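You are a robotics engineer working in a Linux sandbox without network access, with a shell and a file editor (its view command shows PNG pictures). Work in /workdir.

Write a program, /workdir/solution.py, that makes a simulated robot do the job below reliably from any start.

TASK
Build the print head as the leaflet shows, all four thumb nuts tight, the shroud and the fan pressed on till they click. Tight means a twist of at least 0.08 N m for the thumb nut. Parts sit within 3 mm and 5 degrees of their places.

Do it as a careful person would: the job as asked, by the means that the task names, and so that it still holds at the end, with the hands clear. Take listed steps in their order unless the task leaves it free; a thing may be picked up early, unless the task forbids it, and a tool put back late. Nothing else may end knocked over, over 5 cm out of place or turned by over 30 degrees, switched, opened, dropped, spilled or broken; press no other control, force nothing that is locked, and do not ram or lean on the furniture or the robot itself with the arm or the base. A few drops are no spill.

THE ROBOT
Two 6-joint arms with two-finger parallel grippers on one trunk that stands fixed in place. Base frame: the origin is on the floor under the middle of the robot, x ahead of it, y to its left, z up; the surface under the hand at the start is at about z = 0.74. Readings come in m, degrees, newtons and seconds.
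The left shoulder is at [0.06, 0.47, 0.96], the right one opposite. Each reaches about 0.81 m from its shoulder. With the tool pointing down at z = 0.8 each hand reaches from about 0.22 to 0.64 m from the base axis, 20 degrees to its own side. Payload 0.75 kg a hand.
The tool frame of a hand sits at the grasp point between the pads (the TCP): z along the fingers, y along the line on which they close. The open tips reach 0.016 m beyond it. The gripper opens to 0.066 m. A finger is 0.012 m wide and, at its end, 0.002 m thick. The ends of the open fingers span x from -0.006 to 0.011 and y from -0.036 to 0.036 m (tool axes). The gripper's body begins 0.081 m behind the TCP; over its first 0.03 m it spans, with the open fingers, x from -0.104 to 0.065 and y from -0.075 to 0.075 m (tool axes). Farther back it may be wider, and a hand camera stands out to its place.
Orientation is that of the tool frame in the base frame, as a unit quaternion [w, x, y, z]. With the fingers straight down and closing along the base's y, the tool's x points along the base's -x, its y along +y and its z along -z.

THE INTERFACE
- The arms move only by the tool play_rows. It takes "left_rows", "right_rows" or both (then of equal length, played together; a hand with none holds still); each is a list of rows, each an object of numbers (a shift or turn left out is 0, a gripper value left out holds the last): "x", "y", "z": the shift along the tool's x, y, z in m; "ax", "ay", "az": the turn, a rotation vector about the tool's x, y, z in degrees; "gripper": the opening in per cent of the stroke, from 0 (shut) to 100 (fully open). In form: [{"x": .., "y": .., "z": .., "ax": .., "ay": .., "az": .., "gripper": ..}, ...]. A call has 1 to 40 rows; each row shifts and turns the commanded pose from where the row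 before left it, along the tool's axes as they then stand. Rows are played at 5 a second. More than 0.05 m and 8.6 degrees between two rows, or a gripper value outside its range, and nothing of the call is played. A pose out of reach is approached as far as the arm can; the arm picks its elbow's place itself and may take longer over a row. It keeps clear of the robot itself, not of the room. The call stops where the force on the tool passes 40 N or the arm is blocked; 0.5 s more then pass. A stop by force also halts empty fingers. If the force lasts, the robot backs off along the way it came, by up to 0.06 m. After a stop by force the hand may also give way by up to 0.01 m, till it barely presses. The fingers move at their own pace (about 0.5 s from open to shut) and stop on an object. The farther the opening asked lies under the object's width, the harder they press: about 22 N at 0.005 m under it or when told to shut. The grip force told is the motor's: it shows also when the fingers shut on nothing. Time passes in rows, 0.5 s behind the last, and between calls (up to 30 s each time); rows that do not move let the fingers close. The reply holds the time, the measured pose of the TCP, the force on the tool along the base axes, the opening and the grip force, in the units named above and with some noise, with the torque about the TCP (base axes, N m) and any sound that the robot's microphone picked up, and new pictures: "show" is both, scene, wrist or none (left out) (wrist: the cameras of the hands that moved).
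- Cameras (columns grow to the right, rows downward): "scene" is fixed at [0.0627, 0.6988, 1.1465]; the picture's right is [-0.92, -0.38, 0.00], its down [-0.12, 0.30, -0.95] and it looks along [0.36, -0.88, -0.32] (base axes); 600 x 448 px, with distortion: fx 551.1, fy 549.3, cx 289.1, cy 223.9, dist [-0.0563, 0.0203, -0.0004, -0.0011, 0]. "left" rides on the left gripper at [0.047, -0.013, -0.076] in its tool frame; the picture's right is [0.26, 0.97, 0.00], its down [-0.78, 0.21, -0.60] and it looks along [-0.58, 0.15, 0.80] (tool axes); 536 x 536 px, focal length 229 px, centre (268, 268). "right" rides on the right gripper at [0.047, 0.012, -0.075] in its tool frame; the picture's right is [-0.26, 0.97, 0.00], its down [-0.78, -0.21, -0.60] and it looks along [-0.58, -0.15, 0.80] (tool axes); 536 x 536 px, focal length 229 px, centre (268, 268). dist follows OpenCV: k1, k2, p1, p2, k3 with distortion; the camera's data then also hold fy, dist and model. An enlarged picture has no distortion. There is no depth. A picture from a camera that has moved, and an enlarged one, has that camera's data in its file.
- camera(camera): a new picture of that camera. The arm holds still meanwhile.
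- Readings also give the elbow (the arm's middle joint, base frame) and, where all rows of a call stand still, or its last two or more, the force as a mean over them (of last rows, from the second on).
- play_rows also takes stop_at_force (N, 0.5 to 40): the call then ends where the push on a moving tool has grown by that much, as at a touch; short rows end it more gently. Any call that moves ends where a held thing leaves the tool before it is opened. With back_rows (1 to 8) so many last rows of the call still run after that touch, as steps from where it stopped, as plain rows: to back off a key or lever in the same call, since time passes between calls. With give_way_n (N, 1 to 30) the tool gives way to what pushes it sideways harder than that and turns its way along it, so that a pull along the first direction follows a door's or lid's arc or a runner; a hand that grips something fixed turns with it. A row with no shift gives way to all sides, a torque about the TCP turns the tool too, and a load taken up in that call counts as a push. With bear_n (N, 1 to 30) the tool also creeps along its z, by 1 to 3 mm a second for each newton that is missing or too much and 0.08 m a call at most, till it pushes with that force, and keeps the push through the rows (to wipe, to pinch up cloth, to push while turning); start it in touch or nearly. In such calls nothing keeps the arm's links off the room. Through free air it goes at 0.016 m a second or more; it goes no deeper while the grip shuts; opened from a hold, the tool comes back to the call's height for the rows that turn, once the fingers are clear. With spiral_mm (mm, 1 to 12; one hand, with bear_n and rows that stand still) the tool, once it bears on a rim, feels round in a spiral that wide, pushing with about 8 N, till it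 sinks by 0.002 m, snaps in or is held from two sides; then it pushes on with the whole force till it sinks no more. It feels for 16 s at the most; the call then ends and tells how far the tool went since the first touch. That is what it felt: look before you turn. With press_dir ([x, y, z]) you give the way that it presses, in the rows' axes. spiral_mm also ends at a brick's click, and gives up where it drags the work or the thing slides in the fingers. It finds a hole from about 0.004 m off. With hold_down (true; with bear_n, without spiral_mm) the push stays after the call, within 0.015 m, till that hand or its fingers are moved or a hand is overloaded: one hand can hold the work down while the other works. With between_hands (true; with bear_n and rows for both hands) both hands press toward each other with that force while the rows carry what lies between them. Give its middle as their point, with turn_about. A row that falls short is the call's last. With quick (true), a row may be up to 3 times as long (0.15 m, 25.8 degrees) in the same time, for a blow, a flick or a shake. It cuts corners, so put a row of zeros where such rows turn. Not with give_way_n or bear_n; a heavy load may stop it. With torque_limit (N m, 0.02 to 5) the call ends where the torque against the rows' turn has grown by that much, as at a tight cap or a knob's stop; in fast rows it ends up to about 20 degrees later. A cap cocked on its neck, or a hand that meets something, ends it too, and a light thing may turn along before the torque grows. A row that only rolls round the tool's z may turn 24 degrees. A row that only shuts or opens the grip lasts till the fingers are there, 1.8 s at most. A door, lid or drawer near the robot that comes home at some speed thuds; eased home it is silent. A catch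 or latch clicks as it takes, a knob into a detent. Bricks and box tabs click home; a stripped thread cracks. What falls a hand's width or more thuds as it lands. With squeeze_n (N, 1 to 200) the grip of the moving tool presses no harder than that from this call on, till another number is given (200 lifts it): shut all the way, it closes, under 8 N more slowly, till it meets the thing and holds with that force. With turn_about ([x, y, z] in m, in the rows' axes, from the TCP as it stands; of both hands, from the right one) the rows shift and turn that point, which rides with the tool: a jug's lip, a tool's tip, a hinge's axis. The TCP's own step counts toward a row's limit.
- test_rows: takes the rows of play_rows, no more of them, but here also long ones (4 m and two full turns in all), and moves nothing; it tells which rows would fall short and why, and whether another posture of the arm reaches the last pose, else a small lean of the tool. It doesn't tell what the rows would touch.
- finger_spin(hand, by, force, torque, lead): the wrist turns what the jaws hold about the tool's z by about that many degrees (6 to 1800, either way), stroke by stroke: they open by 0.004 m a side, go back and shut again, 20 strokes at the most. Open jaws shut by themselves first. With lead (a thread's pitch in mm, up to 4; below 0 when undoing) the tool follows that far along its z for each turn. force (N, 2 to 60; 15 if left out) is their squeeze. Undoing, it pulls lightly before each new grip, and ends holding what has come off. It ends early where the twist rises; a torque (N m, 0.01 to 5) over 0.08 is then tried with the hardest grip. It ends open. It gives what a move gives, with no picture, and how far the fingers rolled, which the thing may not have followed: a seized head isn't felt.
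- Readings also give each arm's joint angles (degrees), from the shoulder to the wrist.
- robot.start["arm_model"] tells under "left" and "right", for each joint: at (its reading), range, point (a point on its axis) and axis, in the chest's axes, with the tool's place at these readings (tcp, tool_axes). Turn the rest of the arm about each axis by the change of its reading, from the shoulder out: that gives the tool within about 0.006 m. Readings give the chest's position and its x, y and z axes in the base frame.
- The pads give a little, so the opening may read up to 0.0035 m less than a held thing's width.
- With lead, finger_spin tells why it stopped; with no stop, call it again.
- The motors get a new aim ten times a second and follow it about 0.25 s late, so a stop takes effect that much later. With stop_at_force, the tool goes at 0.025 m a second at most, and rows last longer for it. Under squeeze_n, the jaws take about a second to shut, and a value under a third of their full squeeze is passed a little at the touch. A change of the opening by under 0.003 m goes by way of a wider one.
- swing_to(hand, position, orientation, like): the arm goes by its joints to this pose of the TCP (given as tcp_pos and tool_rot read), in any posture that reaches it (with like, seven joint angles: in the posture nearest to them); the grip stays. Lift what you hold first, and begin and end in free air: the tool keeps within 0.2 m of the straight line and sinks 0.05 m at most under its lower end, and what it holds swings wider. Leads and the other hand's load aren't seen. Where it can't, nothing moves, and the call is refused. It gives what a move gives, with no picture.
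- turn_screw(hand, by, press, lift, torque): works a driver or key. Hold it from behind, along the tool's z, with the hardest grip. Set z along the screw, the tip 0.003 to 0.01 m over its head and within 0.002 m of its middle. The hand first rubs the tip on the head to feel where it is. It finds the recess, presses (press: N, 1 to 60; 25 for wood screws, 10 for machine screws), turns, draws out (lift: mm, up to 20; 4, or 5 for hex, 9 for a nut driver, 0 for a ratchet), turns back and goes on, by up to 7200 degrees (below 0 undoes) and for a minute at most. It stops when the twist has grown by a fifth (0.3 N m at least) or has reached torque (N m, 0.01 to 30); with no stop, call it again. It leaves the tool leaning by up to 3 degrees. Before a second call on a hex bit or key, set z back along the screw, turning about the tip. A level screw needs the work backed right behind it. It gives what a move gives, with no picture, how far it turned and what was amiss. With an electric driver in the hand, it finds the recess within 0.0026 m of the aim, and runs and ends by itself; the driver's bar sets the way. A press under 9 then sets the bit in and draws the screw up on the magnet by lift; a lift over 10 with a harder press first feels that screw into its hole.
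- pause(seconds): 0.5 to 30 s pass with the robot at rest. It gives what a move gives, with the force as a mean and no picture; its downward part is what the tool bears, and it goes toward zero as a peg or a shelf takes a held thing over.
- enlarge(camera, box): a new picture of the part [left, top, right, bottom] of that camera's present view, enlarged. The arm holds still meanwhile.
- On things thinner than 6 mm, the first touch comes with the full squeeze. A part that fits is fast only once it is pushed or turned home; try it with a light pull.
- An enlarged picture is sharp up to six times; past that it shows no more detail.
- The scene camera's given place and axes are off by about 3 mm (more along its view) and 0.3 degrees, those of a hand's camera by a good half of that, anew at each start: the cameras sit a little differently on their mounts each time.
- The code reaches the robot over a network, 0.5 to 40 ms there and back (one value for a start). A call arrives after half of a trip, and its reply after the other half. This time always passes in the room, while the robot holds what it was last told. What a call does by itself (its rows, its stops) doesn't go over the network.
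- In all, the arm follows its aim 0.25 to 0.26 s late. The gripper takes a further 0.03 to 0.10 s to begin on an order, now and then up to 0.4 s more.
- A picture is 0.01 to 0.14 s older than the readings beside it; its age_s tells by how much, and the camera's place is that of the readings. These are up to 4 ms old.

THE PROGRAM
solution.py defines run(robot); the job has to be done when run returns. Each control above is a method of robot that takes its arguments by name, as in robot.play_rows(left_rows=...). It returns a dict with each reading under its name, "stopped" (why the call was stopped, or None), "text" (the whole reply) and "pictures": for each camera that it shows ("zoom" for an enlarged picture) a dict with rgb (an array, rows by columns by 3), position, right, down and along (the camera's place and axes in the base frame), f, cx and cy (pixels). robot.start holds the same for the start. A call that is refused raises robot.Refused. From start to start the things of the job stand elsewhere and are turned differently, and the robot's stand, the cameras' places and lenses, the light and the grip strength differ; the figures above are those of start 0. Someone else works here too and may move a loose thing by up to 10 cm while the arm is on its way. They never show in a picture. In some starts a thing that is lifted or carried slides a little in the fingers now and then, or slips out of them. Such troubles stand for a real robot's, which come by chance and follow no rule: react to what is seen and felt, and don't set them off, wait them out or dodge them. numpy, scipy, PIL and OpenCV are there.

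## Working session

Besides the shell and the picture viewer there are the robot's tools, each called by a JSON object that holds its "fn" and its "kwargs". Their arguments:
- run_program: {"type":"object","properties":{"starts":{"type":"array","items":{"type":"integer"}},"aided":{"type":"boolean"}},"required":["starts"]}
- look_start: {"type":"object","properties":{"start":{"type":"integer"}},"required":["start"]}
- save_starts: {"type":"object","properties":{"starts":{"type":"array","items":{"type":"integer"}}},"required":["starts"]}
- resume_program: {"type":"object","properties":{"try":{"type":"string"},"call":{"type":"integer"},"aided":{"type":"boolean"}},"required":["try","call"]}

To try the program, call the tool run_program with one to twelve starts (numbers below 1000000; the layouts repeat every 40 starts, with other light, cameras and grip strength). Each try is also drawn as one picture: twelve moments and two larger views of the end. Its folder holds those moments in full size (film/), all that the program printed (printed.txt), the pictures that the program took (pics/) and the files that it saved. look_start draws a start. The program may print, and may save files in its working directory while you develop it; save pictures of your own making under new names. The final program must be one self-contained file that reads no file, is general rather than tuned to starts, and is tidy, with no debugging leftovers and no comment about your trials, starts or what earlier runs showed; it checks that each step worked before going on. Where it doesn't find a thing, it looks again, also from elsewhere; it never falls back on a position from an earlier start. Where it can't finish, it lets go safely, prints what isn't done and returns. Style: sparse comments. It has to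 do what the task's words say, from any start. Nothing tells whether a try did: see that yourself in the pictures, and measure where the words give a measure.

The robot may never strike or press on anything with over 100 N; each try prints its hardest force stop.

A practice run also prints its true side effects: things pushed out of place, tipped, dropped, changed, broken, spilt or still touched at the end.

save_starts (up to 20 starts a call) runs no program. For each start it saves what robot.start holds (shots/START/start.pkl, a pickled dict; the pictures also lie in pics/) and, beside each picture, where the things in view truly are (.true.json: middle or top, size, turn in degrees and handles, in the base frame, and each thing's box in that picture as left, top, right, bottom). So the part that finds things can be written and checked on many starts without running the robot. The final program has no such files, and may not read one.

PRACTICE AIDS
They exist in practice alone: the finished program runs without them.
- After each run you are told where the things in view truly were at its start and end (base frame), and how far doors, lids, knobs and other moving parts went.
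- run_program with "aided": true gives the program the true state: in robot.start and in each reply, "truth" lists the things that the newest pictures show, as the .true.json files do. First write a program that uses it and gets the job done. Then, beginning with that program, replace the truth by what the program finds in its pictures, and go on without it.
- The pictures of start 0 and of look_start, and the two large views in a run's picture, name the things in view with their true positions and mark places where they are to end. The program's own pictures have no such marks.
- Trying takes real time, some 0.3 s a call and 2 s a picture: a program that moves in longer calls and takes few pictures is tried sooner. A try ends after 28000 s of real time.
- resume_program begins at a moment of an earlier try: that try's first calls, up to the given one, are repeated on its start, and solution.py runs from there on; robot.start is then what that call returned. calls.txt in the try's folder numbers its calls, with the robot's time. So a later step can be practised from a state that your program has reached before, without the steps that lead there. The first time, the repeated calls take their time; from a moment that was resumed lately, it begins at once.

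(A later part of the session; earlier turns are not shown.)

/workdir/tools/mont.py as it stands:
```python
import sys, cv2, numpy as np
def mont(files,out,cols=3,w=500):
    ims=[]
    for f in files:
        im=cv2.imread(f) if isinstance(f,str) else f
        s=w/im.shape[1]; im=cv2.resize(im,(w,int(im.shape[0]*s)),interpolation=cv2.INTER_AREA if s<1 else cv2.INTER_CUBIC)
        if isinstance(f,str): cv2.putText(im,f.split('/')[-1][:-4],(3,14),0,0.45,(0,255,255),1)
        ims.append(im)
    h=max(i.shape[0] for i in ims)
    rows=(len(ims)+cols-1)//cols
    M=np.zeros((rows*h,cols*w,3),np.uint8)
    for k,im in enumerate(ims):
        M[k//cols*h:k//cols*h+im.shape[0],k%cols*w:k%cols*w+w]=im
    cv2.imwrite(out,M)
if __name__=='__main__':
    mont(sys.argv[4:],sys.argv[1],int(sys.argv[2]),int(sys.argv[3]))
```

```bash
cd /workdir; cat src/bench.py src/handle.py src/t1.py
```

```text
class Part:
    """A loose part; it rests on the table unless a hand holds it at the pose grip."""

    def __init__(self, kind, filt, T, sigma):
        self.kind, self.shape, self.filt = kind, SHAPES[kind], filt
        self.at = filt.add([T[0, 3], T[1, 3], heading(T)], sigma)
        self.grip, self.seen = None, 0.0

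    @property
    def T(self):
        x, y, yaw = self.filt.x[self.at]
        return frame([x, y, TABLE], rot([0, 0, yaw]))

    def put(self, T, sigma):
        self.filt.reset(self.at, [T[0, 3], T[1, 3], heading(T)], sigma)


class Table:
    """A map of where bare table top has been seen."""

    CELL, LOW = 0.004, np.array([0.08, -0.56])

    def __init__(self):
        self.bare = np.zeros((190, 280), np.uint8)
        cells = np.indices(self.bare.shape).reshape(2, -1).T
        self.points = np.c_[self.LOW + cells * self.CELL, np.full(len(cells), TABLE)]
        self.depth = None

    def see(self, view, blockers):
        near = np.flatnonzero(np.linalg.norm(self.points - view.T[:3, 3], axis=1) < 2.2 * (view.T[2, 3] - TABLE))
        near = near[view.open_to(self.points[near], blockers)]
        u, v = np.round(view.project(self.points[near])[0]).astype(int).T
        self.bare.flat[near[view.bare[v, u]]] = 1
        self.depth = None

    def cover(self, hull):
        self.bare.flat[apart(hull, self.points[:, :2]) < 0.016] = 1
        self.depth = None

    def margin(self, points):
        """How far points lie inside the table's known part."""
        if self.depth is None:
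            closed = cv2.morphologyEx(self.bare, cv2.MORPH_CLOSE, np.ones((4, 4), np.uint8))
            self.depth = cv2.distanceTransform(closed, cv2.DIST_L2, 5) * self.CELL
        i, j = np.clip(np.round((points[:, :2] - self.LOW) / self.CELL).astype(int), 0, np.array(self.bare.shape) - 1).T
        return self.depth[i, j]

    def holds(self, hull, margin):
        rim = np.vstack([hull + (np.roll(hull, 1, 0) - hull) * t for t in np.arange(0, 1, 0.2)])
        return self.margin(rim).min() >= margin


class Bench:
    """Both arms and what is known of the parts on the table."""

    def __init__(self, robot):
        self.filt = Filter()
        self.arms = [Arm(robot, side, self.filt) for side in ('left', 'right')]
        self.parts, self.plate, self.table = [], None, Table()

    def lying(self, but=None):
        return [p for p in self.parts if p.grip is None and p is not but]

    def sight(self, arm, view, part):
        """Match one part in a picture and learn from it where the part and the hand are."""
        view.T, T = arm.pose() @ arm.eye, part.T
        uv, c = view.project(apply(T, part.shape.centre))
        size = part.shape.radius * view.f / max(c[2], 0.01)
        if c[2] < 0.02 or size < 4 or (uv < -size).any() or (uv > view.size + size).any():
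            return None
        H = -arm.slopes(T[:3, 3])
        H[[0, 1, 5], part.at] = np.eye(3)
        ray = (T[:3, 3] - view.T[:3, 3]) / np.linalg.norm(T[:3, 3] - view.T[:3, 3])
        pixel, span = c[2] / view.f, part.shape.radius
        edge = 0.00008 + 0.25 * pixel
        noise = np.diag([edge ** 2] * 3 + [(edge / span) ** 2] * 3)
        noise[:3, :3] += np.outer(ray, ray) * (edge * c[2] / span) ** 2
        others = [(p.shape, p.T, 0.001) for p in self.lying(part) if np.linalg.norm(p.T[:2, 3] - T[:2, 3]) < 0.15]
        cov = H @ self.filt.P @ H.T
        body = locate(view, part.shape, T, cov + noise / 4, arm.blockers() + others)
        good = body.count >= 16 and body.score > PASS[part.kind] and body.surprise < 30
        dbg.fit(view, part, body, good, T)  #DBG
        if good:
            damp = np.linalg.inv(np.eye(6) + body.info @ noise)
            self.filt.update(H, damp @ body.info, damp @ (body.info @ gap(body.T, T) + body.pull))
        return good if body.count >= 16 else None

    def look(self, arm, box=None):
        """Take a picture; tells for each part whether it was found (None: out of sight)."""
        view = arm.picture(box)
        found = {part: self.sight(arm, view, part) for part in sorted(self.lying(), key=lambda p: -p.shape.radius)}
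        view.T = arm.pose() @ arm.eye
        dbg.view(view, arm)  #DBG
        return view, found

    def fit_grip(self, arm, view, sigma):
        part, T = arm.held, view.T
        view.T = arm.eye
        lever = np.eye(6)
        lever[:3, 3:] = np.cross(np.eye(3), part.grip[:3, 3] - PAD).T
        cov = lever @ spread(sigma) @ lever.T
        body = locate(view, part.shape, part.grip, cov, [(s, F, 0.0006) for s, F in hand_parts(np.eye(4), arm.width)])
        dbg.grip(view, part, body, arm)  #DBG
        view.T = T
        if body.score > PASS[part.kind]:
            part.grip = body.T
        return body.score > PASS[part.kind]

    def room(self, T, width, part=None, within=0.012):
        """The least distance between a hand at this pose and anything on the bench."""
        pieces = hand_parts(T, width) + [(SHAPES['palm'], T)]
        least = min(within, apply(T, SHAPES['palm'].corners)[:, 2].min() - TABLE - 0.005)
        for other in self.lying(part):
            place = other.T
            for shape, F in pieces:
                least = min(least, clearance(shape, F, other.shape, place, within))
        return least

    def rise(self, arm, T, margin):
        """How far a hand at this pose must rise to pass over what lies there."""
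        pieces = hand_parts(T, arm.width) + [(SHAPES['palm'], T)] + ([(arm.held.shape, T @ arm.held.grip)] if arm.held else [])
        pts = np.vstack([apply(F, shape.pts[::3]) for shape, F in pieces])
        need = TABLE - pts[:, 2].min()
        for other in self.lying():
            near = np.linalg.norm(pts[:, :2] - apply(other.T, other.shape.centre)[:2], axis=1) < other.shape.radius + 0.02
            if near.any():
                need = max(need, TABLE + other.shape.corners[:, 2].max() - pts[near, 2].min())
        return need + margin

    def travel(self, arm, goal, grip=None, **kw):
        """Go to a pose, over whatever lies between."""
        for other in self.arms:
            if other is not arm and not other.parked:
                self.park(other)
        return self.swing(arm, goal, grip, **kw)

    def swing(self, arm, goal, grip=None, **kw):
        end = arm.solve(goal)
        if end is None:
            return False
        start, margin = arm.pose(), 0.014 if arm.held else 0.025
        n = int(max(np.linalg.norm(gap(goal, start)[:3]) / 0.04, np.abs(end - arm.q).max() / 0.13)) + 1
        joints = np.linspace(arm.q, end, n + 1)
        poses = [arm.pose(q) for q in joints]
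        level = np.linspace(start[2, 3], goal[2, 3], n + 1)
        need = np.array([T[2, 3] + self.rise(arm, T, margin) for T in poses])
        need = np.max([need, np.r_[need[1:], 0], np.r_[0, need[:-1]]], axis=0)
        if n < 2:
            need[:] = 0
        path = [arm.chain.ik(shifted(arm.chain.fk(q), UP * (z - T[2, 3])), q) for q, T, z in zip(joints, poses, np.maximum(level, need))]
        if need[0] < start[2, 3]:
            path = path[1:]
        if need[-1] > goal[2, 3]:
            path.append(end)
        return arm.follow(path, grip, **kw)

    def park(self, arm):
        self.swing(arm, frame([0.33, 0.4 * arm.sign, TABLE + 0.2], rot([0, 0, -0.25 * arm.sign]) @ DOWN))
        arm.parked = True


SWAY = np.array([0.0015, 0.0003, 0.001, 0.01, 0.04, 0.02])


def pick(bench, arm, part, grasp):
    """Take a part up; False if it isn't where it was seen or the fingers come away empty."""
    def goal(height=0.0):
        return shifted(part.T @ grasp.T, UP * height)

    bench.filt.loosen(part.at, [0.001, 0.001, 0.02 * (part.kind not in ROUND)])
    bench.travel(arm, goal(0.045), grasp.opening)
    if not bench.look(arm)[1][part]:
        return False
    arm.settle(goal(0.016), PAD, across=0.002, height=0.005, tries=3)
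    bench.look(arm)
    arm.move(goal())
    arm.settle(goal(), PAD, across=0.0013, height=0.0015, lean=0.035, tries=4)
    arm.jaws(0)
    dbg.true(part.kind, part.T[:3, 3])  #DBG
    print('    closed', arm.width, arm.miss(goal(), PAD) * MM)  #DBG
    if not grasp.width - 0.0045 < arm.width < grasp.width + 0.002:
        arm.jaws(grasp.opening)
        arm.move(goal(0.03))
        return False
    part.grip = inv(arm.pose()) @ part.T
    part.grip = frame([0, -apply(part.grip, apply(grasp.T, PAD))[1], 0]) @ part.grip
    arm.held = part
    arm.move(shifted(arm.pose(), UP * 0.014), still=0)
    return True


def inspect(bench, arm, sigma=SWAY):
    """A close look at the part in the hand and at what lies behind it."""
    part = arm.held
    view = arm.picture(arm.box_around(apply(part.grip, part.shape.corners), 110))
    good = bench.fit_grip(arm, view, sigma)
    if part is not bench.plate:
        bench.sight(arm, view, bench.plate)
    dbg.view(view, arm)  #DBG
    return good


def release(bench, arm, width):
    part, T = arm.held, arm.pose() @ arm.held.grip
    arm.jaws(min(width + 0.008, STROKE))
    part.grip, arm.held = None, None
    part.put(T, [0.0015, 0.0015, 0.03 * (part.kind not in ROUND)])


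def set_down(bench, arm, seat, width):
    part = arm.held

    def goal(height=0.0):
        return shifted(seat, UP * height) @ inv(part.grip)

    bench.travel(arm, goal(0.015))
    bench.look(arm)
    inspect(bench, arm)
    arm.move(goal(-0.0015))
    print('    down', arm.miss(goal(), PAD) * MM, arm.press)  #DBG
    release(bench, arm, width)
    arm.move(shifted(arm.pose(), UP * 0.04))
    bench.look(arm)
    dbg.true(part.kind, part.T[:3, 3])  #DBG


def insert(bench, arm, seat, lead):
    """Lower the held part to its seat on the plate, which it first meets lead above that."""
    part, plate = arm.held, bench.plate

    def goal(height=0.0):
        return shifted(plate.T @ seat, UP * height) @ inv(part.grip)

    def height():
        return -arm.miss(goal(), part.grip[:3, 3])[2]

    bench.travel(arm, goal(lead + 0.014))
    for attempt in range(6):
        bench.look(arm)
        inspect(bench, arm)
        arm.settle(goal(lead + 0.0035), part.grip[:3, 3], across=0.0012, height=0.002)
        bench.look(arm)
        arm.settle(goal(lead + 0.003), part.grip[:3, 3], across=0.0006, height=0.0022)
        dbg.true(part.kind, (arm.pose() @ part.grip)[:3, 3])  #DBG
        dbg.true('plate', plate.T[:3, 3])  #DBG
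        first = max(lead - 0.007, -0.002)
        arm.move(goal(first), 0.003)
        print('    in', arm.miss(goal(lead), part.grip[:3, 3]) * MM, 'press %.1f' % arm.press, arm.force)  #DBG
        if height() < max(lead - 0.0035, 0.001):
            break
        arm.move(goal(lead + 0.008))
        bench.filt.loosen(plate.at, [0.001, 0.001, 0.015])
    else:
        return False
    if first > 0:
        arm.move(goal(-0.001), 0.007)
        print('    home', arm.miss(goal(), part.grip[:3, 3]) * MM, 'press %.1f' % arm.press, arm.force)  #DBG
    bench.filt.loosen(plate.at, [0.001, 0.001, 0.015])
    bench.look(arm)
    inspect(bench, arm)
    print('    seated', gap(arm.pose() @ part.grip, plate.T @ seat) * MM)  #DBG
    return True


def seed(bench, robot):
    for t in robot.truth:
        kind = NAMES.get(t['name'])
        if kind:
            p = Part(kind, bench.filt, frame([*t['centre'][:2], TABLE], rot([0, 0, np.radians(t['yaw'])])), [0.002, 0.002, 0.03 * (kind not in ROUND)])
            bench.parts.append(p)
    bench.parts.append(Part('fan', bench.filt, frame([0.341, -0.149, TABLE], rot([0, 0, np.radians(-18)])), [0.003, 0.003, 0.05]))
    bench.plate = [p for p in bench.parts if p.kind == 'plate'][0]
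    bench.pieces = [(SHAPES['plate'], np.eye(4))]
    for p in bench.parts:
        bench.table.cover(outline(p, p.T))


def calibrate(bench):
    for arm in bench.arms:
        views = []
        for x, y, z, yaw, tilt in ((0.33, 0.14, 0.2, -0.6, -0.2), (0.38, 0.06, 0.12, -0.2, -0.1), (0.36, 0.1, 0.14, -1.7, 0), (0.42, 0.2, 0.18, 2.2, 0)):
            bench.travel(arm, frame([x, y * arm.sign, TABLE + z], rot([0, 0, yaw * arm.sign]) @ rot([0, -tilt, 0]) @ DOWN))
            if not views:
                views.append(arm.picture(arm.box_around(np.array([[0, 0.04, 0.016], [0, -0.04, 0.016], [0.02, 0.05, -0.02], [0.02, -0.05, -0.02]]))))
                arm.fit_fingers(views)
            view = bench.look(arm)[0]
            bench.table.see(view, arm.blockers())
        print(arm.side, bench.filt.x[arm.offsets] * 57.3, bench.filt.x[arm.shift] * 1000)
    cv2.imwrite('table.png', bench.table.bare[::-1, ::-1] * 255)


def relay(bench, part, plan):
    cost, arm, grasp, seat = plan
    print('== relay', part.kind, part.T[:2, 3], '->', seat[:2, 3], arm.side, 'cost %.1f' % cost, 'tilt', grasp.tilt)
    if pick(bench, arm, part, grasp):
        set_down(bench, arm, seat, grasp.width)
        return True
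    print('PICK FAILED')


def site_plate(bench):
    plate = bench.plate
    cost, T, blocking = plate_places(bench)[0]
    print('== site', cost, T[:2, 3], [p.kind for p in blocking])
    for part in blocking:
        relay(bench, part, plan_relay(bench, part, bench.arms, outline(plate, T)))
    relay(bench, plate, plan_move(bench, plate, T[None], 45, {}))


def fit_part(bench, kind, seat, lead):
    plate = bench.plate
    for _ in range(3):
        seats = np.array([plate.T @ seat @ turned(np.radians(a)) for a in TURNS[kind]])
        facing = lambda T: 0.5 * (1 - T[:, :2, 0] @ (plate.T[:2, 3] - seats[0, :2, 3]) / 0.05) * (kind in ROUND + ('hex',))
        t0, cache, best = time.time(), {}, None
        loose = [p for p in bench.lying() if p.kind == kind]
        for p in loose:
            plan = plan_move(bench, p, seats, STEEPEST[kind], cache, facing, best[0][0] if best else 9)
            best = (plan, p) if plan else best
        if best:
            break
        arm = min(bench.arms, key=lambda a: upright(a, seats[:1, :3, 3], 0.09)[0])
        plans = [(plan_relay(bench, p, [arm]), p) for p in loose]
        print('plan %.1f s' % (time.time() - t0))
        plan, p = min([o for o in plans if o[0]], key=lambda o: o[0][0])
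        relay(bench, p, plan)
    (cost, arm, grasp, place), part = best
    print('==', kind, part.T[:2, 3], arm.side, 'cost %.1f' % cost, 'tilt', grasp.tilt, 'plan %.1f s' % (time.time() - t0))
    local = inv(plate.T) @ place
    if not pick(bench, arm, part, grasp):
        raise RuntimeError('PICK FAILED')
    if not insert(bench, arm, local, lead):
        raise RuntimeError('INSERT FAILED')
    return arm, part, grasp, local


def finish(bench, arm, part, grasp, local):
    release(bench, arm, grasp.width)
    bench.parts.remove(part)
    bench.pieces.append((part.shape, local))
    bench.plate.shape = Shape.joined(bench.pieces)
    arm.move(shifted(arm.pose(), UP * 0.04))
    bench.look(arm)
    dbg.true(part.kind, (bench.plate.T @ local)[:3, 3])
    dbg.true('plate', bench.plate.T[:3, 3])
    dbg.save(bench, part.kind)


STEPS = [('round', 0, 0), ('round', 1, 0), ('hex', 2, 0), ('hex', 3, 0)] + [('wheel', i, 9) for i in range(4)] + [('mount', None, 19)]


def begin(robot):
    robot = dbg.robot = Spy(robot)
    if STATE:
        bench = loads(zlib.decompress(base64.b64decode(STATE)))
        dbg.n = 500
        for arm in bench.arms:
            arm.robot = robot
        return bench
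    bench = Bench(robot)
    seed(bench, robot)
    calibrate(bench)
    dbg.save(bench, 'cal')
    site_plate(bench)
    dbg.save(bench, 'plate')
    return bench


def run(robot):
    bench = begin(robot)
    for kind, i, z in STEPS[len(bench.pieces) - 1:]:
        finish(bench, *fit_part(bench, kind, frame(np.r_[(0, 0) if i is None else POSTS[i], DECK + z] / 1000), (POST_TOP - DECK - z) / 1000))
```

```bash
cd /workdir; cat src/t4.py src/debug.py tools/build.py tools/fake.py tools/ov.py; cat runs/016_start0/calls.txt | head -50
```

```text
def seed(bench, robot):
    for t in robot.truth:
        kind = NAMES.get(t['name'])
        if kind:
            p = Part(kind, bench.filt, frame([*t['centre'][:2], TABLE], rot([0, 0, np.radians(t['yaw'])])), [0.002, 0.002, 0.03 * (kind not in ROUND)])
            bench.parts.append(p)
    bench.parts.append(Part('fan', bench.filt, frame([0.341, -0.149, TABLE], rot([0, 0, np.radians(-18)])), [0.003, 0.003, 0.05]))
    bench.plate = [p for p in bench.parts if p.kind == 'plate'][0]
    bench.pieces = [(SHAPES['plate'], np.eye(4))]
    for p in bench.parts:
        bench.table.cover(outline(p, p.T))


def calibrate(bench):
    for arm in bench.arms:
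        views = []
        for x, y, z, yaw, tilt in ((0.33, 0.14, 0.2, -0.6, -0.2), (0.38, 0.06, 0.12, -0.2, -0.1), (0.36, 0.1, 0.14, -1.7, 0), (0.42, 0.2, 0.18, 2.2, 0)):
            bench.travel(arm, frame([x, y * arm.sign, TABLE + z], rot([0, 0, yaw * arm.sign]) @ rot([0, -tilt, 0]) @ DOWN))
            if not views:
                views.append(arm.picture(arm.box_around(np.array([[0, 0.04, 0.016], [0, -0.04, 0.016], [0.02, 0.05, -0.02], [0.02, -0.05, -0.02]]))))
                arm.fit_fingers(views)
            view = bench.look(arm)[0]
            bench.table.see(view, arm.blockers())
        print(arm.side, bench.filt.x[arm.offsets] * 57.3, bench.filt.x[arm.shift] * 1000)
    cv2.imwrite('table.png', bench.table.bare[::-1, ::-1] * 255)


def relay(bench, part, plan):
    cost, arm, grasp, seat = plan
    print('== relay', part.kind, part.T[:2, 3], '->', seat[:2, 3], arm.side, 'cost %.1f' % cost, 'tilt', grasp.tilt)
    if pick(bench, arm, part, grasp):
        set_down(bench, arm, seat, grasp.width)
        return True
    print('PICK FAILED')


def site_plate(bench):
    plate = bench.plate
    cost, T, blocking = plate_places(bench)[0]
    print('== site', cost, T[:2, 3], [p.kind for p in blocking])
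    for part in blocking:
        relay(bench, part, plan_relay(bench, part, bench.arms, outline(plate, T)))
    relay(bench, plate, plan_move(bench, plate, T[None], 45, {}))


def fit_part(bench, kind, seat, lead):
    plate = bench.plate
    for _ in range(3):
        seats = np.array([plate.T @ seat @ turned(np.radians(a)) for a in TURNS[kind]])
        facing = lambda T: 0.5 * (1 - T[:, :2, 0] @ (plate.T[:2, 3] - seats[0, :2, 3]) / 0.05) * (kind in ROUND + ('hex',))
        t0, cache, best = time.time(), {}, None
        loose = [p for p in bench.lying() if p.kind == kind]
        for p in loose:
            plan = plan_move(bench, p, seats, STEEPEST[kind], cache, facing, best[0][0] if best else 9)
            best = (plan, p) if plan else best
        if best:
            break
        arm = min(bench.arms, key=lambda a: upright(a, seats[:1, :3, 3], 0.09)[0])
        plans = [(plan_relay(bench, p, [arm]), p) for p in loose]
        print('plan %.1f s' % (time.time() - t0))
        plan, p = min([o for o in plans if o[0]], key=lambda o: o[0][0])
        relay(bench, p, plan)
    (cost, arm, grasp, place), part = best
    print('==', kind, part.T[:2, 3], arm.side, 'cost %.1f' % cost, 'tilt', grasp.tilt, 'plan %.1f s' % (time.time() - t0))
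    local = inv(plate.T) @ place
    if not pick(bench, arm, part, grasp):
        raise RuntimeError('PICK FAILED')
    if lead and not insert(bench, arm, local, lead):
        raise RuntimeError('INSERT FAILED')
    return arm, part, grasp, local


def finish(bench, arm, part, grasp, local):
    release(bench, arm, grasp.width)
    bench.parts.remove(part)
    bench.pieces.append((part.shape, local))
    bench.plate.shape = Shape.joined(bench.pieces)
    arm.move(shifted(arm.pose(), UP * 0.04))
    bench.look(arm)
    dbg.true(part.kind, (bench.plate.T @ local)[:3, 3])
    dbg.true('plate', bench.plate.T[:3, 3])
    dbg.save(bench, part.kind)


STEPS = [('round', 0, 0), ('round', 1, 0), ('hex', 2, 0), ('hex', 3, 0)] + [('wheel', i, 9) for i in range(4)] + [('mount', None, 19)]


def begin(robot):
    robot = dbg.robot = Spy(robot)
    if STATE:
        bench = loads(zlib.decompress(base64.b64decode(STATE)))
        dbg.n = 500
        for arm in bench.arms:
            arm.robot = robot
        return bench
    bench = Bench(robot)
    seed(bench, robot)
    calibrate(bench)
    dbg.save(bench, 'cal')
    site_plate(bench)
    dbg.save(bench, 'plate')
    return bench


def tr(bench):
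    for t in dbg.robot.truth:
        if t['name'] in ('thumb nut', 'carriage plate') and t['centre'][2] > 0.755:
            print('     T', t)


def run(robot):
    bench = begin(robot)
    plate = bench.plate
    bench.pieces = [(s, shifted(T, UP * 0.0003 * (i > 0))) for i, (s, T) in enumerate(bench.pieces)]
    plate.shape = Shape.joined(bench.pieces)
    bench.filt.loosen(plate.at, [0.003, 0.003, 0.03])
    bench.look(bench.arms[0])
    arm, part, grasp, seat = fit_part(bench, 'nut', frame(np.r_[POSTS[1], DECK + 27] / 1000), 0)
    lead = 0.008

    def goal(height=0.0):
        return shifted(plate.T @ seat, UP * height) @ inv(part.grip)

    bench.travel(arm, goal(lead + 0.014))
    bench.look(arm)
    inspect(bench, arm)
    arm.settle(goal(lead + 0.0035), part.grip[:3, 3], across=0.0012, height=0.002)
    bench.look(arm)
    arm.settle(goal(lead + 0.003), part.grip[:3, 3], across=0.0006, height=0.0022)
    arm.move(goal(lead - 0.005), 0.003)
    print('    in', arm.miss(goal(), part.grip[:3, 3]) * MM, 'press %.1f' % arm.press, arm.force)
    bench.look(arm)
    inspect(bench, arm)
    tr(bench)
    dbg.save(bench, 'on')
    for i in range(7):
        r = arm.take(arm.robot.finger_spin(hand=arm.side, by=720, lead=0.8, torque=0.12))
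        print([l for l in r['text'].split('\n') if not l.startswith(('left', 'right', 'chest'))], r['stopped'], [k for k in r if not k.startswith(('left', 'right'))])
        print('    at', arm.miss(goal(), part.grip[:3, 3]) * MM, 'press %.1f' % arm.press, arm.force, arm.width, np.degrees(arm.q[5]))
        bench.filt.loosen(plate.at, [0.002, 0.002, 0.05])
        bench.look(arm)
        tr(bench)


import pickle, time, base64, zlib
np.set_printoptions(precision=2, suppress=True, linewidth=200)
NAMES = {'carriage plate': 'plate', 'round spacer': 'round', 'hex spacer': 'hex', 'carriage wheel': 'wheel', 'thumb nut': 'nut',
         'hot end mount': 'mount', 'hot end': 'hotend', 'fan shroud': 'shroud', 'hot end fan': 'fan'}
MM = np.r_[[1000] * 3, [57.3] * 3]


_log = open('log.txt', 'w', buffering=1)
_print = print


def print(*a, **k):
    _print(*a, **k, file=_log)


class Spy:
    def __init__(self, robot):
        self.robot, self.start, self.Refused, self.calls, self.last = robot, robot.start, robot.Refused, 0, robot.start
        self.truth = robot.start.get('truth', [])

    def __getattr__(self, name):
        def call(**kw):
            r = getattr(self.robot, name)(**kw)
            self.calls += 1
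            self.last = r
            dbg.clock = r.get('clock', dbg.clock)
            if r.get('truth'):
                self.truth = r['truth']
            if r.get('sound') or 'sound' in r.get('text', '').lower():
                print('  SOUND', [l for l in r['text'].split('\n') if 'sound' in l.lower()])
            return r
        return call


class Debug:
    def __init__(self):
        self.n, self.fits, self.clock, self.notes, self.robot = 0, [], 0, [], None

    def fit(self, view, part, body, good, T):
        idx, _ = view.edges(body.shape, body.T, body.blockers, 600)
        if len(idx):
            self.fits.append((view.project(apply(body.T, body.shape.pts[idx]))[0], good))
        if body.count >= 16:
            self.notes.append('%s%s %.2f/%d s%.0f %s' % ('' if good else '!', part.kind, body.score, body.count, getattr(body, 'surprise', 0),
                                                      (gap(body.T, T)[:3] * 1000).round(1).tolist()))

    def grip(self, view, part, body, arm):
        idx, _ = view.edges(body.shape, body.T, body.blockers, 600)
        self.fits.append((view.project(apply(body.T, body.shape.pts[idx]))[0], 2))
        print('    grip %.2f/%d s%.0f' % (body.score, body.count, getattr(body, 'surprise', 0)), body.T[:3, 3] * 1000, 'moved', gap(body.T, part.grip) * MM, 'w', arm.width)

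    def view(self, view, arm):
        self.n += 1
        im = view.rgb[..., ::-1].copy()
        cv2.imwrite('r%03d.png' % self.n, im)
        pickle.dump(dict(f=view.f, c=view.c, T=view.T, eye=arm.eye, width=arm.width, side=arm.side, wood=view.wood, fits=self.fits,
                         held=arm.held and (arm.held.kind, arm.held.grip), truth=self.robot.truth, q=arm.q), open('r%03d.pkl' % self.n, 'wb'))
        print('   pic %d (call %d, %.0f s)' % (self.n, self.robot.calls, self.clock), '; '.join(self.notes[:5]), '+%d/%d' % (sum(n[0] != '!' for n in self.notes[5:]), len(self.notes[5:])))
        self.fits, self.notes = [], []

    def true(self, kind, near):
        ts = [t for t in self.robot.truth if NAMES.get(t['name']) == kind]
        if ts:
            t = min(ts, key=lambda t: np.linalg.norm(np.array(t['centre'][:2]) - near[:2]))
            print('    TRUE', kind, t['centre'], 'yaw', t.get('yaw'), 'tilt', t.get('tilt'), t.get('foot_top_z'), 'mine', (near * 1000).round(1))

    def save(self, bench, tag):
        robots = [a.robot for a in bench.arms]
        for a in bench.arms:
            a.robot = None
        try:
            open('state_%03d_%s.pkl' % (self.robot.calls, tag), 'wb').write(dumps(bench))
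        finally:
            for a, r in zip(bench.arms, robots):
                a.robot = r


def dumps(obj):
    import io
    class P(pickle.Pickler):
        def persistent_id(self, o):
            if isinstance(o, type) and globals().get(o.__name__) is o and o.__module__ == Debug.__module__:
                return ('class', o.__name__)
            for k, s in SHAPES.items():
                if o is s:
                    return ('shape', k)
            if isinstance(o, dict) and 'pictures' in o and 'arm_model' not in o and o['pictures']:
                o['pictures'] = {}
    f = io.BytesIO()
    P(f).dump(obj)
    return f.getvalue()


def loads(data):
    import io
    class U(pickle.Unpickler):
        def persistent_load(self, p):
            return globals()[p[1]] if p[0] == 'class' else SHAPES[p[1]]
    return U(io.BytesIO(data)).load()


dbg = Debug()
"""build.py main [state.pkl] | build.py final"""
import sys,re,base64,zlib,os
main=sys.argv[1]
mods=[m for m in ['kin','shape','models','see','arm','plan','find','bench','handle'] if os.path.exists(f'/workdir/src/{m}.py')]
src=''.join(open(f'/workdir/src/{m}.py').read().rstrip('\n')+'\n' for m in mods)
if main=='final':
    src+=open('/workdir/src/job.py').read()
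    src='\n'.join(l for l in src.split('\n') if not l.endswith('#DBG'))
else:
    src+=open('/workdir/src/debug.py').read()
    src+='\nSTATE = %r\n'%(base64.b64encode(zlib.compress(open(sys.argv[2],'rb').read())) if len(sys.argv)>2 else None)
    src+=open(f'/workdir/src/{main}.py').read()
compile(src,'solution.py','exec')
open('/workdir/solution.py','w').write(src)
print(len(src.split('\n')),'lines')
# kinematic stand-in to catch plain bugs: no pictures of use
import sys,os,pickle,json,numpy as np
os.makedirs('/tmp/fk',exist_ok=True); os.chdir('/tmp/fk')
g={'__name__':'sol'}; exec(compile(open('/workdir/solution.py').read(),'/workdir/solution.py','exec'),g)
s=int(sys.argv[1]); st=pickle.load(open(f'/workdir/shots/{s}/start.pkl','rb'))
th={}
for c in ['scene','left','right']:
    for t in json.load(open(f'/workdir/shots/{s}/pics/000_{c}.true.json'))['things']: th[tuple(t['centre'])]=t
st['truth']=list(th.values())
from scipy.spatial.transform import Rotation
class R:
    start=st
    class Refused(Exception): pass
    def __init__(s):
        s.c={h:g['Chain'](st,h) for h in('left','right')}; s.q={h:s.c[h].read(st,h) for h in s.c}; s.w={h:.066 for h in s.c}; s.t=0
    def rep(s):
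        r={'stopped':None,'text':'','pictures':{},'clock':s.t}
        for h in s.c:
            T,p,_=s.c[h].links(s.q[h]); x,y,z,w=Rotation.from_matrix(T[:3,:3]).as_quat()
            r.update({h+'_tcp_pos':T[:3,3],h+'_tool_rot':[w,x,y,z],h+'_elbow':p[2],h+'_joint angles':np.insert(np.degrees(s.q[h]),2,0),h+'_grip_width':s.w[h],h+'_force':[0,0,0],h+'_ft_torque':[0,0,0]})
        return r
    def play_rows(s,**kw):
        for h in s.c:
            for row in kw.get(h+'_rows',[]):
                v=np.array([row.get(k,0) for k in('x','y','z','ax','ay','az')]); assert np.linalg.norm(v[:3])<=.05 and np.linalg.norm(v[3:])<=8.6,v
                s.q[h]=s.c[h].ik(s.c[h].fk(s.q[h])@g['frame'](v[:3],g['rot'](np.radians(v[3:]))),s.q[h]); s.t+=.2
                if 'gripper' in row: s.w[h]=row['gripper']*.00066 or s.w[h]-.019
        s.t+=.5
        return s.rep()
    def camera(s,camera): r=s.rep(); r['pictures']={camera:st['pictures'][camera]}; return r
    def enlarge(s,camera,box): r=s.rep(); r['pictures']={'zoom':st['pictures'][camera]}; return r
g['Arm'].dead_band=lambda s,q:np.zeros((2,6))
g['Arm'].fit_fingers=lambda s,v:None
g['Table'].see=lambda s,v,b:s.bare.__setitem__((slice(40,150),slice(40,240)),1)
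g['Bench'].fit_grip=lambda *a:True
old=g['Bench'].sight
def sight(self,arm,view,part):
    x,P=self.filt.x.copy(),self.filt.P.copy(); old(self,arm,view,part); self.filt.x,self.filt.P=x,P; return True
g['Bench'].sight=sight
g['run'](R())
"""ov.py run cols width n n n ... : overlays"""
import sys; sys.path.insert(0,'/workdir/tools')
import cv2,pickle,numpy as np,glob
from mont import mont
def ov(d,n,w,g=.7,plain=False):
    im=cv2.imread(f'{d}/r{n:03d}.png'); m=pickle.load(open(f'{d}/r{n:03d}.pkl','rb'))
    s=w/im.shape[1]; im=cv2.resize((255*(im/255.)**g).astype(np.uint8),None,fx=s,fy=s,interpolation=cv2.INTER_CUBIC)
    for uv,good in ([] if plain else m['fits']):
        for u,v in (uv+.5)*s-.5: cv2.circle(im,(int(u*16),int(v*16)),12,[(0,0,255),(0,255,0),(255,0,255)][int(good)],-1,cv2.LINE_AA,4)
    cv2.putText(im,str(n),(3,16),0,.6,(0,255,255),2)
    return im
if __name__=='__main__':
    d=glob.glob(f'/workdir/runs/{sys.argv[1]}*')[0]; w=int(sys.argv[3])
    mont([ov(d,int(n.rstrip('p')),w,plain=n.endswith('p')) for n in sys.argv[4:]],'/workdir/view/ov.png',int(sys.argv[2]),w)
1 2.4 s play_rows
2 4.9 s play_rows
3 4.9 s enlarge
4 5.0 s camera
5 7.1 s play_rows
6 7.1 s camera
7 10.8 s play_rows
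8 10.8 s camera
9 18.0 s play_rows
10 18.0 s camera
11 23.7 s play_rows
12 26.2 s play_rows
13 26.2 s enlarge
14 26.3 s camera
15 28.4 s play_rows
16 28.4 s camera
17 32.2 s play_rows
18 32.2 s camera
19 39.4 s play_rows
20 39.4 s camera
21 47.6 s play_rows
22 47.6 s camera
23 49.2 s play_rows
24 49.2 s camera
25 50.7 s play_rows
26 52.0 s play_rows
27 52.8 s play_rows
28 55.3 s play_rows
29 55.3 s camera
30 55.4 s enlarge
31 57.0 s play_rows
32 58.1 s play_rows
33 59.8 s play_rows
34 59.8 s camera
35 62.8 s play_rows
36 66.1 s play_rows
37 66.1 s camera
38 67.8 s play_rows
39 67.8 s camera
40 69.3 s play_rows
41 70.6 s play_rows
42 71.9 s play_rows
43 73.2 s play_rows
44 74.5 s play_rows
45 75.2 s play_rows
46 78.0 s play_rows
47 78.0 s camera
48 78.1 s enlarge
49 79.7 s play_rows
50 80.8 s play_rows
```

```bash
cd /workdir; tail -32 runs/016_start0/calls.txt; ls runs/016_start0 runs/016_start0/film; grep -v -E 'settle' runs/016_start0/log.txt | cut -c1-260 | head -70; cat runs/016_start0/printed.txt | head -30
```

```text
324 430.8 s play_rows
325 432.1 s play_rows
326 433.4 s play_rows
327 434.8 s play_rows
328 436.1 s play_rows
329 437.4 s play_rows
330 438.1 s play_rows
331 442.4 s play_rows
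332 442.4 s camera
333 442.5 s enlarge
334 443.9 s play_rows
335 445.2 s play_rows
336 445.2 s camera
337 446.6 s play_rows
338 447.9 s play_rows
339 449.7 s play_rows
340 449.7 s camera
341 449.8 s enlarge
342 516.1 s finger_spin
343 516.1 s camera
344 584.8 s finger_spin
345 584.8 s camera
346 649.3 s finger_spin
347 649.3 s camera
348 737.3 s finger_spin
349 737.3 s camera
350 753.7 s finger_spin
351 753.7 s camera
352 755.8 s finger_spin
353 755.8 s camera
354 758.0 s finger_spin
355 758.0 s camera
runs/016_start0:
calls.txt
film
film.png
log.txt
pics
printed.txt
r501.pkl
r501.png
r502.pkl
r502.png
r503.pkl
r503.png
r504.pkl
r504.png
r505.pkl
r505.png
r506.pkl
r506.png
r507.pkl
r507.png
r508.pkl
r508.png
r509.pkl
r509.png
r510.pkl
r510.png
r511.pkl
r511.png
r512.pkl
r512.png
r513.pkl
r513.png
r514.pkl
r514.png
r515.pkl
r515.png
solution.py
state_024_on.pkl

runs/016_start0/film:
00_0s.png
01_32s.png
02_58s.png
03_85s.png
04_114s.png
05_146s.png
06_194s.png
07_242s.png
08_303s.png
09_375s.png
10_516s.png
11_758s.png
   pic 501 (call 1, 0 s) plate 0.76/400 s2 [0.3, -3.8, 0.3]; hotend 0.73/110 s0 [-0.0, 0.0, -0.1]; fan 0.89/219 s0 [0.1, -0.1, -0.3]; nut 0.88/70 s1 [0.5, -1.4, -1.4]; nut 0.89/64 s0 [0.5, -0.9, -0.9] +0/0
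== nut [ 0.36 -0.22] right cost 2.2 tilt 0 plan 0.2 s
   pic 502 (call 4, 428 s) shroud 0.73/238 s1 [0.7, 0.1, -0.1]; fan 0.96/92 s0 [-0.2, 0.2, 0.3]; nut 0.70/70 s2 [1.0, -0.2, -0.5]; nut 0.80/44 s0 [0.4, -0.2, -0.1]; nut 0.93/68 s0 [0.4, 0.2, -0.6] +1/1
   pic 503 (call 6, 429 s) shroud 0.77/192 s1 [0.3, 0.4, -0.0]; fan 0.95/45 s0 [-0.0, 0.1, 0.1]; nut 0.67/70 s1 [1.3, 0.4, -0.6]; nut 0.89/17 s0 [0.2, 0.0, -0.1]; nut 0.94/69 s0 [0.4, 0.1, -0.4] +1/1
    TRUE nut [0.362, -0.22, 0.746] yaw 172.0 tilt 0 [0.741, 0.751] mine [ 362.5 -221.5  740. ]
    closed 0.0184 [ 1.62 -0.02 -0.78 -0.04 -0.29 -0.3 ]
   pic 504 (call 15, 442 s) plate 0.75/400 s0 [0.0, -0.2, -0.0]; shroud 0.68/91 s1 [0.1, -0.2, -0.8]; fan 0.85/51 s0 [-0.0, 0.1, -0.1]; nut 0.89/69 s0 [1.2, -1.7, -1.5] +0/0
    grip 0.83/60 s2 [-0.56 -0.4  19.95] moved [-0.75 -0.37  0.69 -0.03 -0.14  0.29] w 0.0184
   pic 505 (call 16, 442 s) plate 0.74/59 s2 [0.1, -0.2, 0.2] +0/0
   pic 506 (call 19, 445 s) plate 0.73/400 s1 [0.0, 0.2, 0.0]; shroud 0.72/114 s0 [0.4, -0.1, -0.4]; fan 0.85/45 s0 [0.0, 0.1, 0.1]; nut 0.89/69 s0 [1.1, -1.5, -1.3] +0/0
    in [ 0.01  1.33 -3.75  0.44 -0.15 -0.06] press 8.4 [-0.83 -1.08 11.44]
   pic 507 (call 23, 450 s) plate 0.75/383 s6 [-0.7, 0.0, 0.1]; shroud 0.79/118 s1 [0.7, 0.0, -0.3]; fan 0.85/44 s1 [0.1, 0.4, 0.3]; nut 0.87/69 s1 [0.9, -0.9, -0.7] +0/0
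    grip 0.82/61 s0 [-0.79 -0.41 19.91] moved [-0.23 -0.01 -0.05 -0.14  0.01  0.03] w 0.0187
   pic 508 (call 24, 450 s) plate 0.63/53 s3 [-0.2, -0.1, 0.1] +0/0
     T {'name': 'carriage plate', 'centre': [0.281, -0.016, 0.76], 'size': [0.108, 0.088, 0.04], 'yaw': -86.0, 'tilt': 0, 'foot_top_z': [0.74, 0.78]}
     T {'name': 'thumb nut', 'centre': [0.314, -0.054, 0.784], 'size': [0.02, 0.02, 0.01], 'yaw': 95.0, 'tilt': 0, 'foot_top_z': [0.779, 0.789]}
['clock: 516.1', 'fingers rolled: 142.0', 'strokes: 4'] None ['stopped', 'text', 'clock', 'chest position', 'chest axes', 'fingers rolled', 'strokes', 'truth', 'pictures']
    at [-2.16  0.29  2.96  0.36 -1.16 49.96] press -0.8 [-0.92 -1.11  2.2 ] 0.0656 146.96020833370534
   pic 509 (call 26, 516 s) plate 0.68/400 s2 [1.1, 0.9, -0.2]; fan 0.89/220 s1 [0.2, -0.5, 0.2] +0/0
     T {'name': 'carriage plate', 'centre': [0.282, -0.015, 0.76], 'size': [0.108, 0.088, 0.04], 'yaw': -84.0, 'tilt': 0, 'foot_top_z': [0.74, 0.78]}
     T {'name': 'thumb nut', 'centre': [0.316, -0.051, 0.783], 'size': [0.02, 0.02, 0.01], 'yaw': -39.0, 'tilt': 0, 'foot_top_z': [0.778, 0.788]}
['clock: 584.8', 'fingers rolled: 336.0', 'strokes: 7'] None ['stopped', 'text', 'clock', 'chest position', 'chest axes', 'fingers rolled', 'strokes', 'truth', 'pictures']
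    at [-4.04  1.78 -2.56  0.2  -1.29 48.96] press -2.8 [-1.35 -1.97  0.1 ] 0.0503 143.19551330674042
   pic 510 (call 28, 585 s) plate 0.70/400 s2 [2.5, 0.1, -0.2]; fan 0.89/220 s0 [-0.0, -0.3, 0.1] +0/0
     T {'name': 'carriage plate', 'centre': [0.285, -0.015, 0.76], 'size': [0.108, 0.088, 0.04], 'yaw': -82.0, 'tilt': 0, 'foot_top_z': [0.74, 0.78]}
     T {'name': 'thumb nut', 'centre': [0.32, -0.05, 0.783], 'size': [0.02, 0.02, 0.01], 'yaw': -14.0, 'tilt': 0, 'foot_top_z': [0.778, 0.788]}
['clock: 649.3', 'fingers rolled: 430.0', 'strokes: 7'] None ['stopped', 'text', 'clock', 'chest position', 'chest axes', 'fingers rolled', 'strokes', 'truth', 'pictures']
    at [ 0.88  4.05 -2.46  0.69 -1.41 58.22] press -3.4 [-3.54 -5.82 -0.71] 0.0496 150.99834846384041
   pic 511 (call 30, 649 s) plate 0.67/400 s4 [2.0, -0.5, -0.1]; fan 0.88/177 s0 [0.1, -0.1, -0.0] +0/0
     T {'name': 'carriage plate', 'centre': [0.287, -0.016, 0.76], 'size': [0.108, 0.088, 0.04], 'yaw': -86.0, 'tilt': 0, 'foot_top_z': [0.74, 0.78]}
     T {'name': 'thumb nut', 'centre': [0.319, -0.054, 0.782], 'size': [0.02, 0.02, 0.01], 'yaw': -82.0, 'tilt': 0, 'foot_top_z': [0.777, 0.787]}
['clock: 737.3', 'fingers rolled: 182.0', 'strokes: 4'] None ['stopped', 'text', 'clock', 'chest position', 'chest axes', 'fingers rolled', 'strokes', 'truth', 'pictures']
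    at [-3.6  -0.06  4.24  2.13 -2.16 68.86] press -3.1 [-1.32 -1.85 -0.12] 0.0656 164.71794183075497
   pic 512 (call 32, 737 s) !plate 0.11/400 s1 [-0.2, 0.7, 0.5]; fan 0.91/164 s0 [0.1, -0.0, 0.0] +0/0
     T {'name': 'carriage plate', 'centre': [0.298, -0.012, 0.76], 'size': [0.108, 0.088, 0.04], 'yaw': -99.0, 'tilt': 0, 'foot_top_z': [0.74, 0.78]}
     T {'name': 'thumb nut', 'centre': [0.322, -0.057, 0.781], 'size': [0.02, 0.02, 0.01], 'yaw': 62.0, 'tilt': 0, 'foot_top_z': [0.776, 0.786]}
['clock: 753.7', 'fingers rolled: 0.0', 'strokes: 0', 'stopped: the grip shut on nothing'] the grip shut on nothing ['stopped', 'text', 'clock', 'chest position', 'chest axes', 'fingers rolled', 'strokes', 'truth', 'pictures']
    at [ -7.    -0.8    2.78  -0.33  -2.66 -22.83] press -1.5 [-2.62 -4.5   1.32] 0.0 72.6022407600785
   pic 513 (call 34, 754 s) !plate 0.11/400 s0 [-0.1, -0.5, 0.4] +0/0
     T {'name': 'carriage plate', 'centre': [0.275, -0.006, 0.76], 'size': [0.108, 0.088, 0.04], 'yaw': -89.0, 'tilt': 0, 'foot_top_z': [0.74, 0.78]}
     T {'name': 'thumb nut', 'centre': [0.305, -0.046, 0.781], 'size': [0.02, 0.02, 0.01], 'yaw': 91.0, 'tilt': 0, 'foot_top_z': [0.776, 0.786]}
['clock: 755.8', 'fingers rolled: 0.0', 'strokes: 0', 'stopped: the jaws are shut, and hold nothing'] the jaws are shut, and hold nothing ['stopped', 'text', 'clock', 'chest position', 'chest axes', 'fingers rolled', 'strokes', 'truth', 'pictures']
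    at [ -7.23  -0.76   2.83  -0.33  -2.65 -22.82] press -1.5 [-2.3  -3.73  1.38] 0.0 72.5979042187057
   pic 514 (call 36, 756 s) !plate 0.11/400 s0 [-0.0, 0.6, 0.1] +0/0
     T {'name': 'carriage plate', 'centre': [0.275, -0.006, 0.76], 'size': [0.108, 0.088, 0.04], 'yaw': -89.0, 'tilt': 0, 'foot_top_z': [0.74, 0.78]}
     T {'name': 'thumb nut', 'centre': [0.305, -0.046, 0.781], 'size': [0.02, 0.02, 0.01], 'yaw': 91.0, 'tilt': 0, 'foot_top_z': [0.776, 0.786]}
['clock: 758.0', 'fingers rolled: 0.0', 'strokes: 0', 'stopped: the jaws are shut, and hold nothing'] the jaws are shut, and hold nothing ['stopped', 'text', 'clock', 'chest position', 'chest axes', 'fingers rolled', 'strokes', 'truth', 'pictures']
    at [ -7.22  -0.92   2.9   -0.35  -2.64 -22.82] press -1.8 [-2.04 -3.46  1.1 ] 0.0 72.60051677944215
   pic 515 (call 38, 758 s) !plate 0.11/400 s0 [0.0, -0.4, 0.5] +0/0
     T {'name': 'carriage plate', 'centre': [0.275, -0.006, 0.76], 'size': [0.108, 0.088, 0.04], 'yaw': -89.0, 'tilt': 0, 'foot_top_z': [0.74, 0.78]}
     T {'name': 'thumb nut', 'centre': [0.305, -0.046, 0.781], 'size': [0.02, 0.02, 0.01], 'yaw': 91.0, 'tilt': 0, 'foot_top_z': [0.776, 0.786]}
```

View /workdir/start0/pics/000_scene.png

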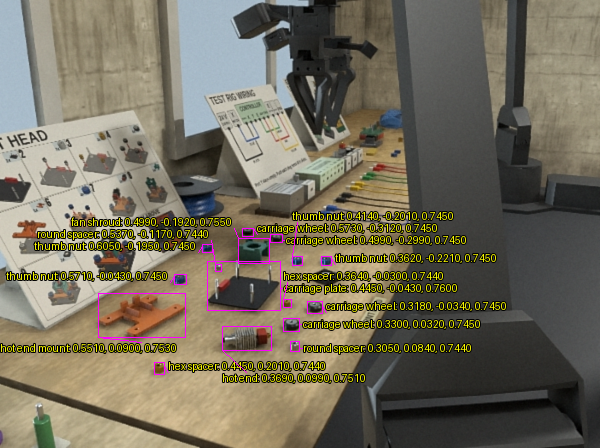

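```bash
cd /workdir; python3 tools/ov.py 016 3 520 503 505p 507 508p 509p 511p
```

```text
(no output)
```

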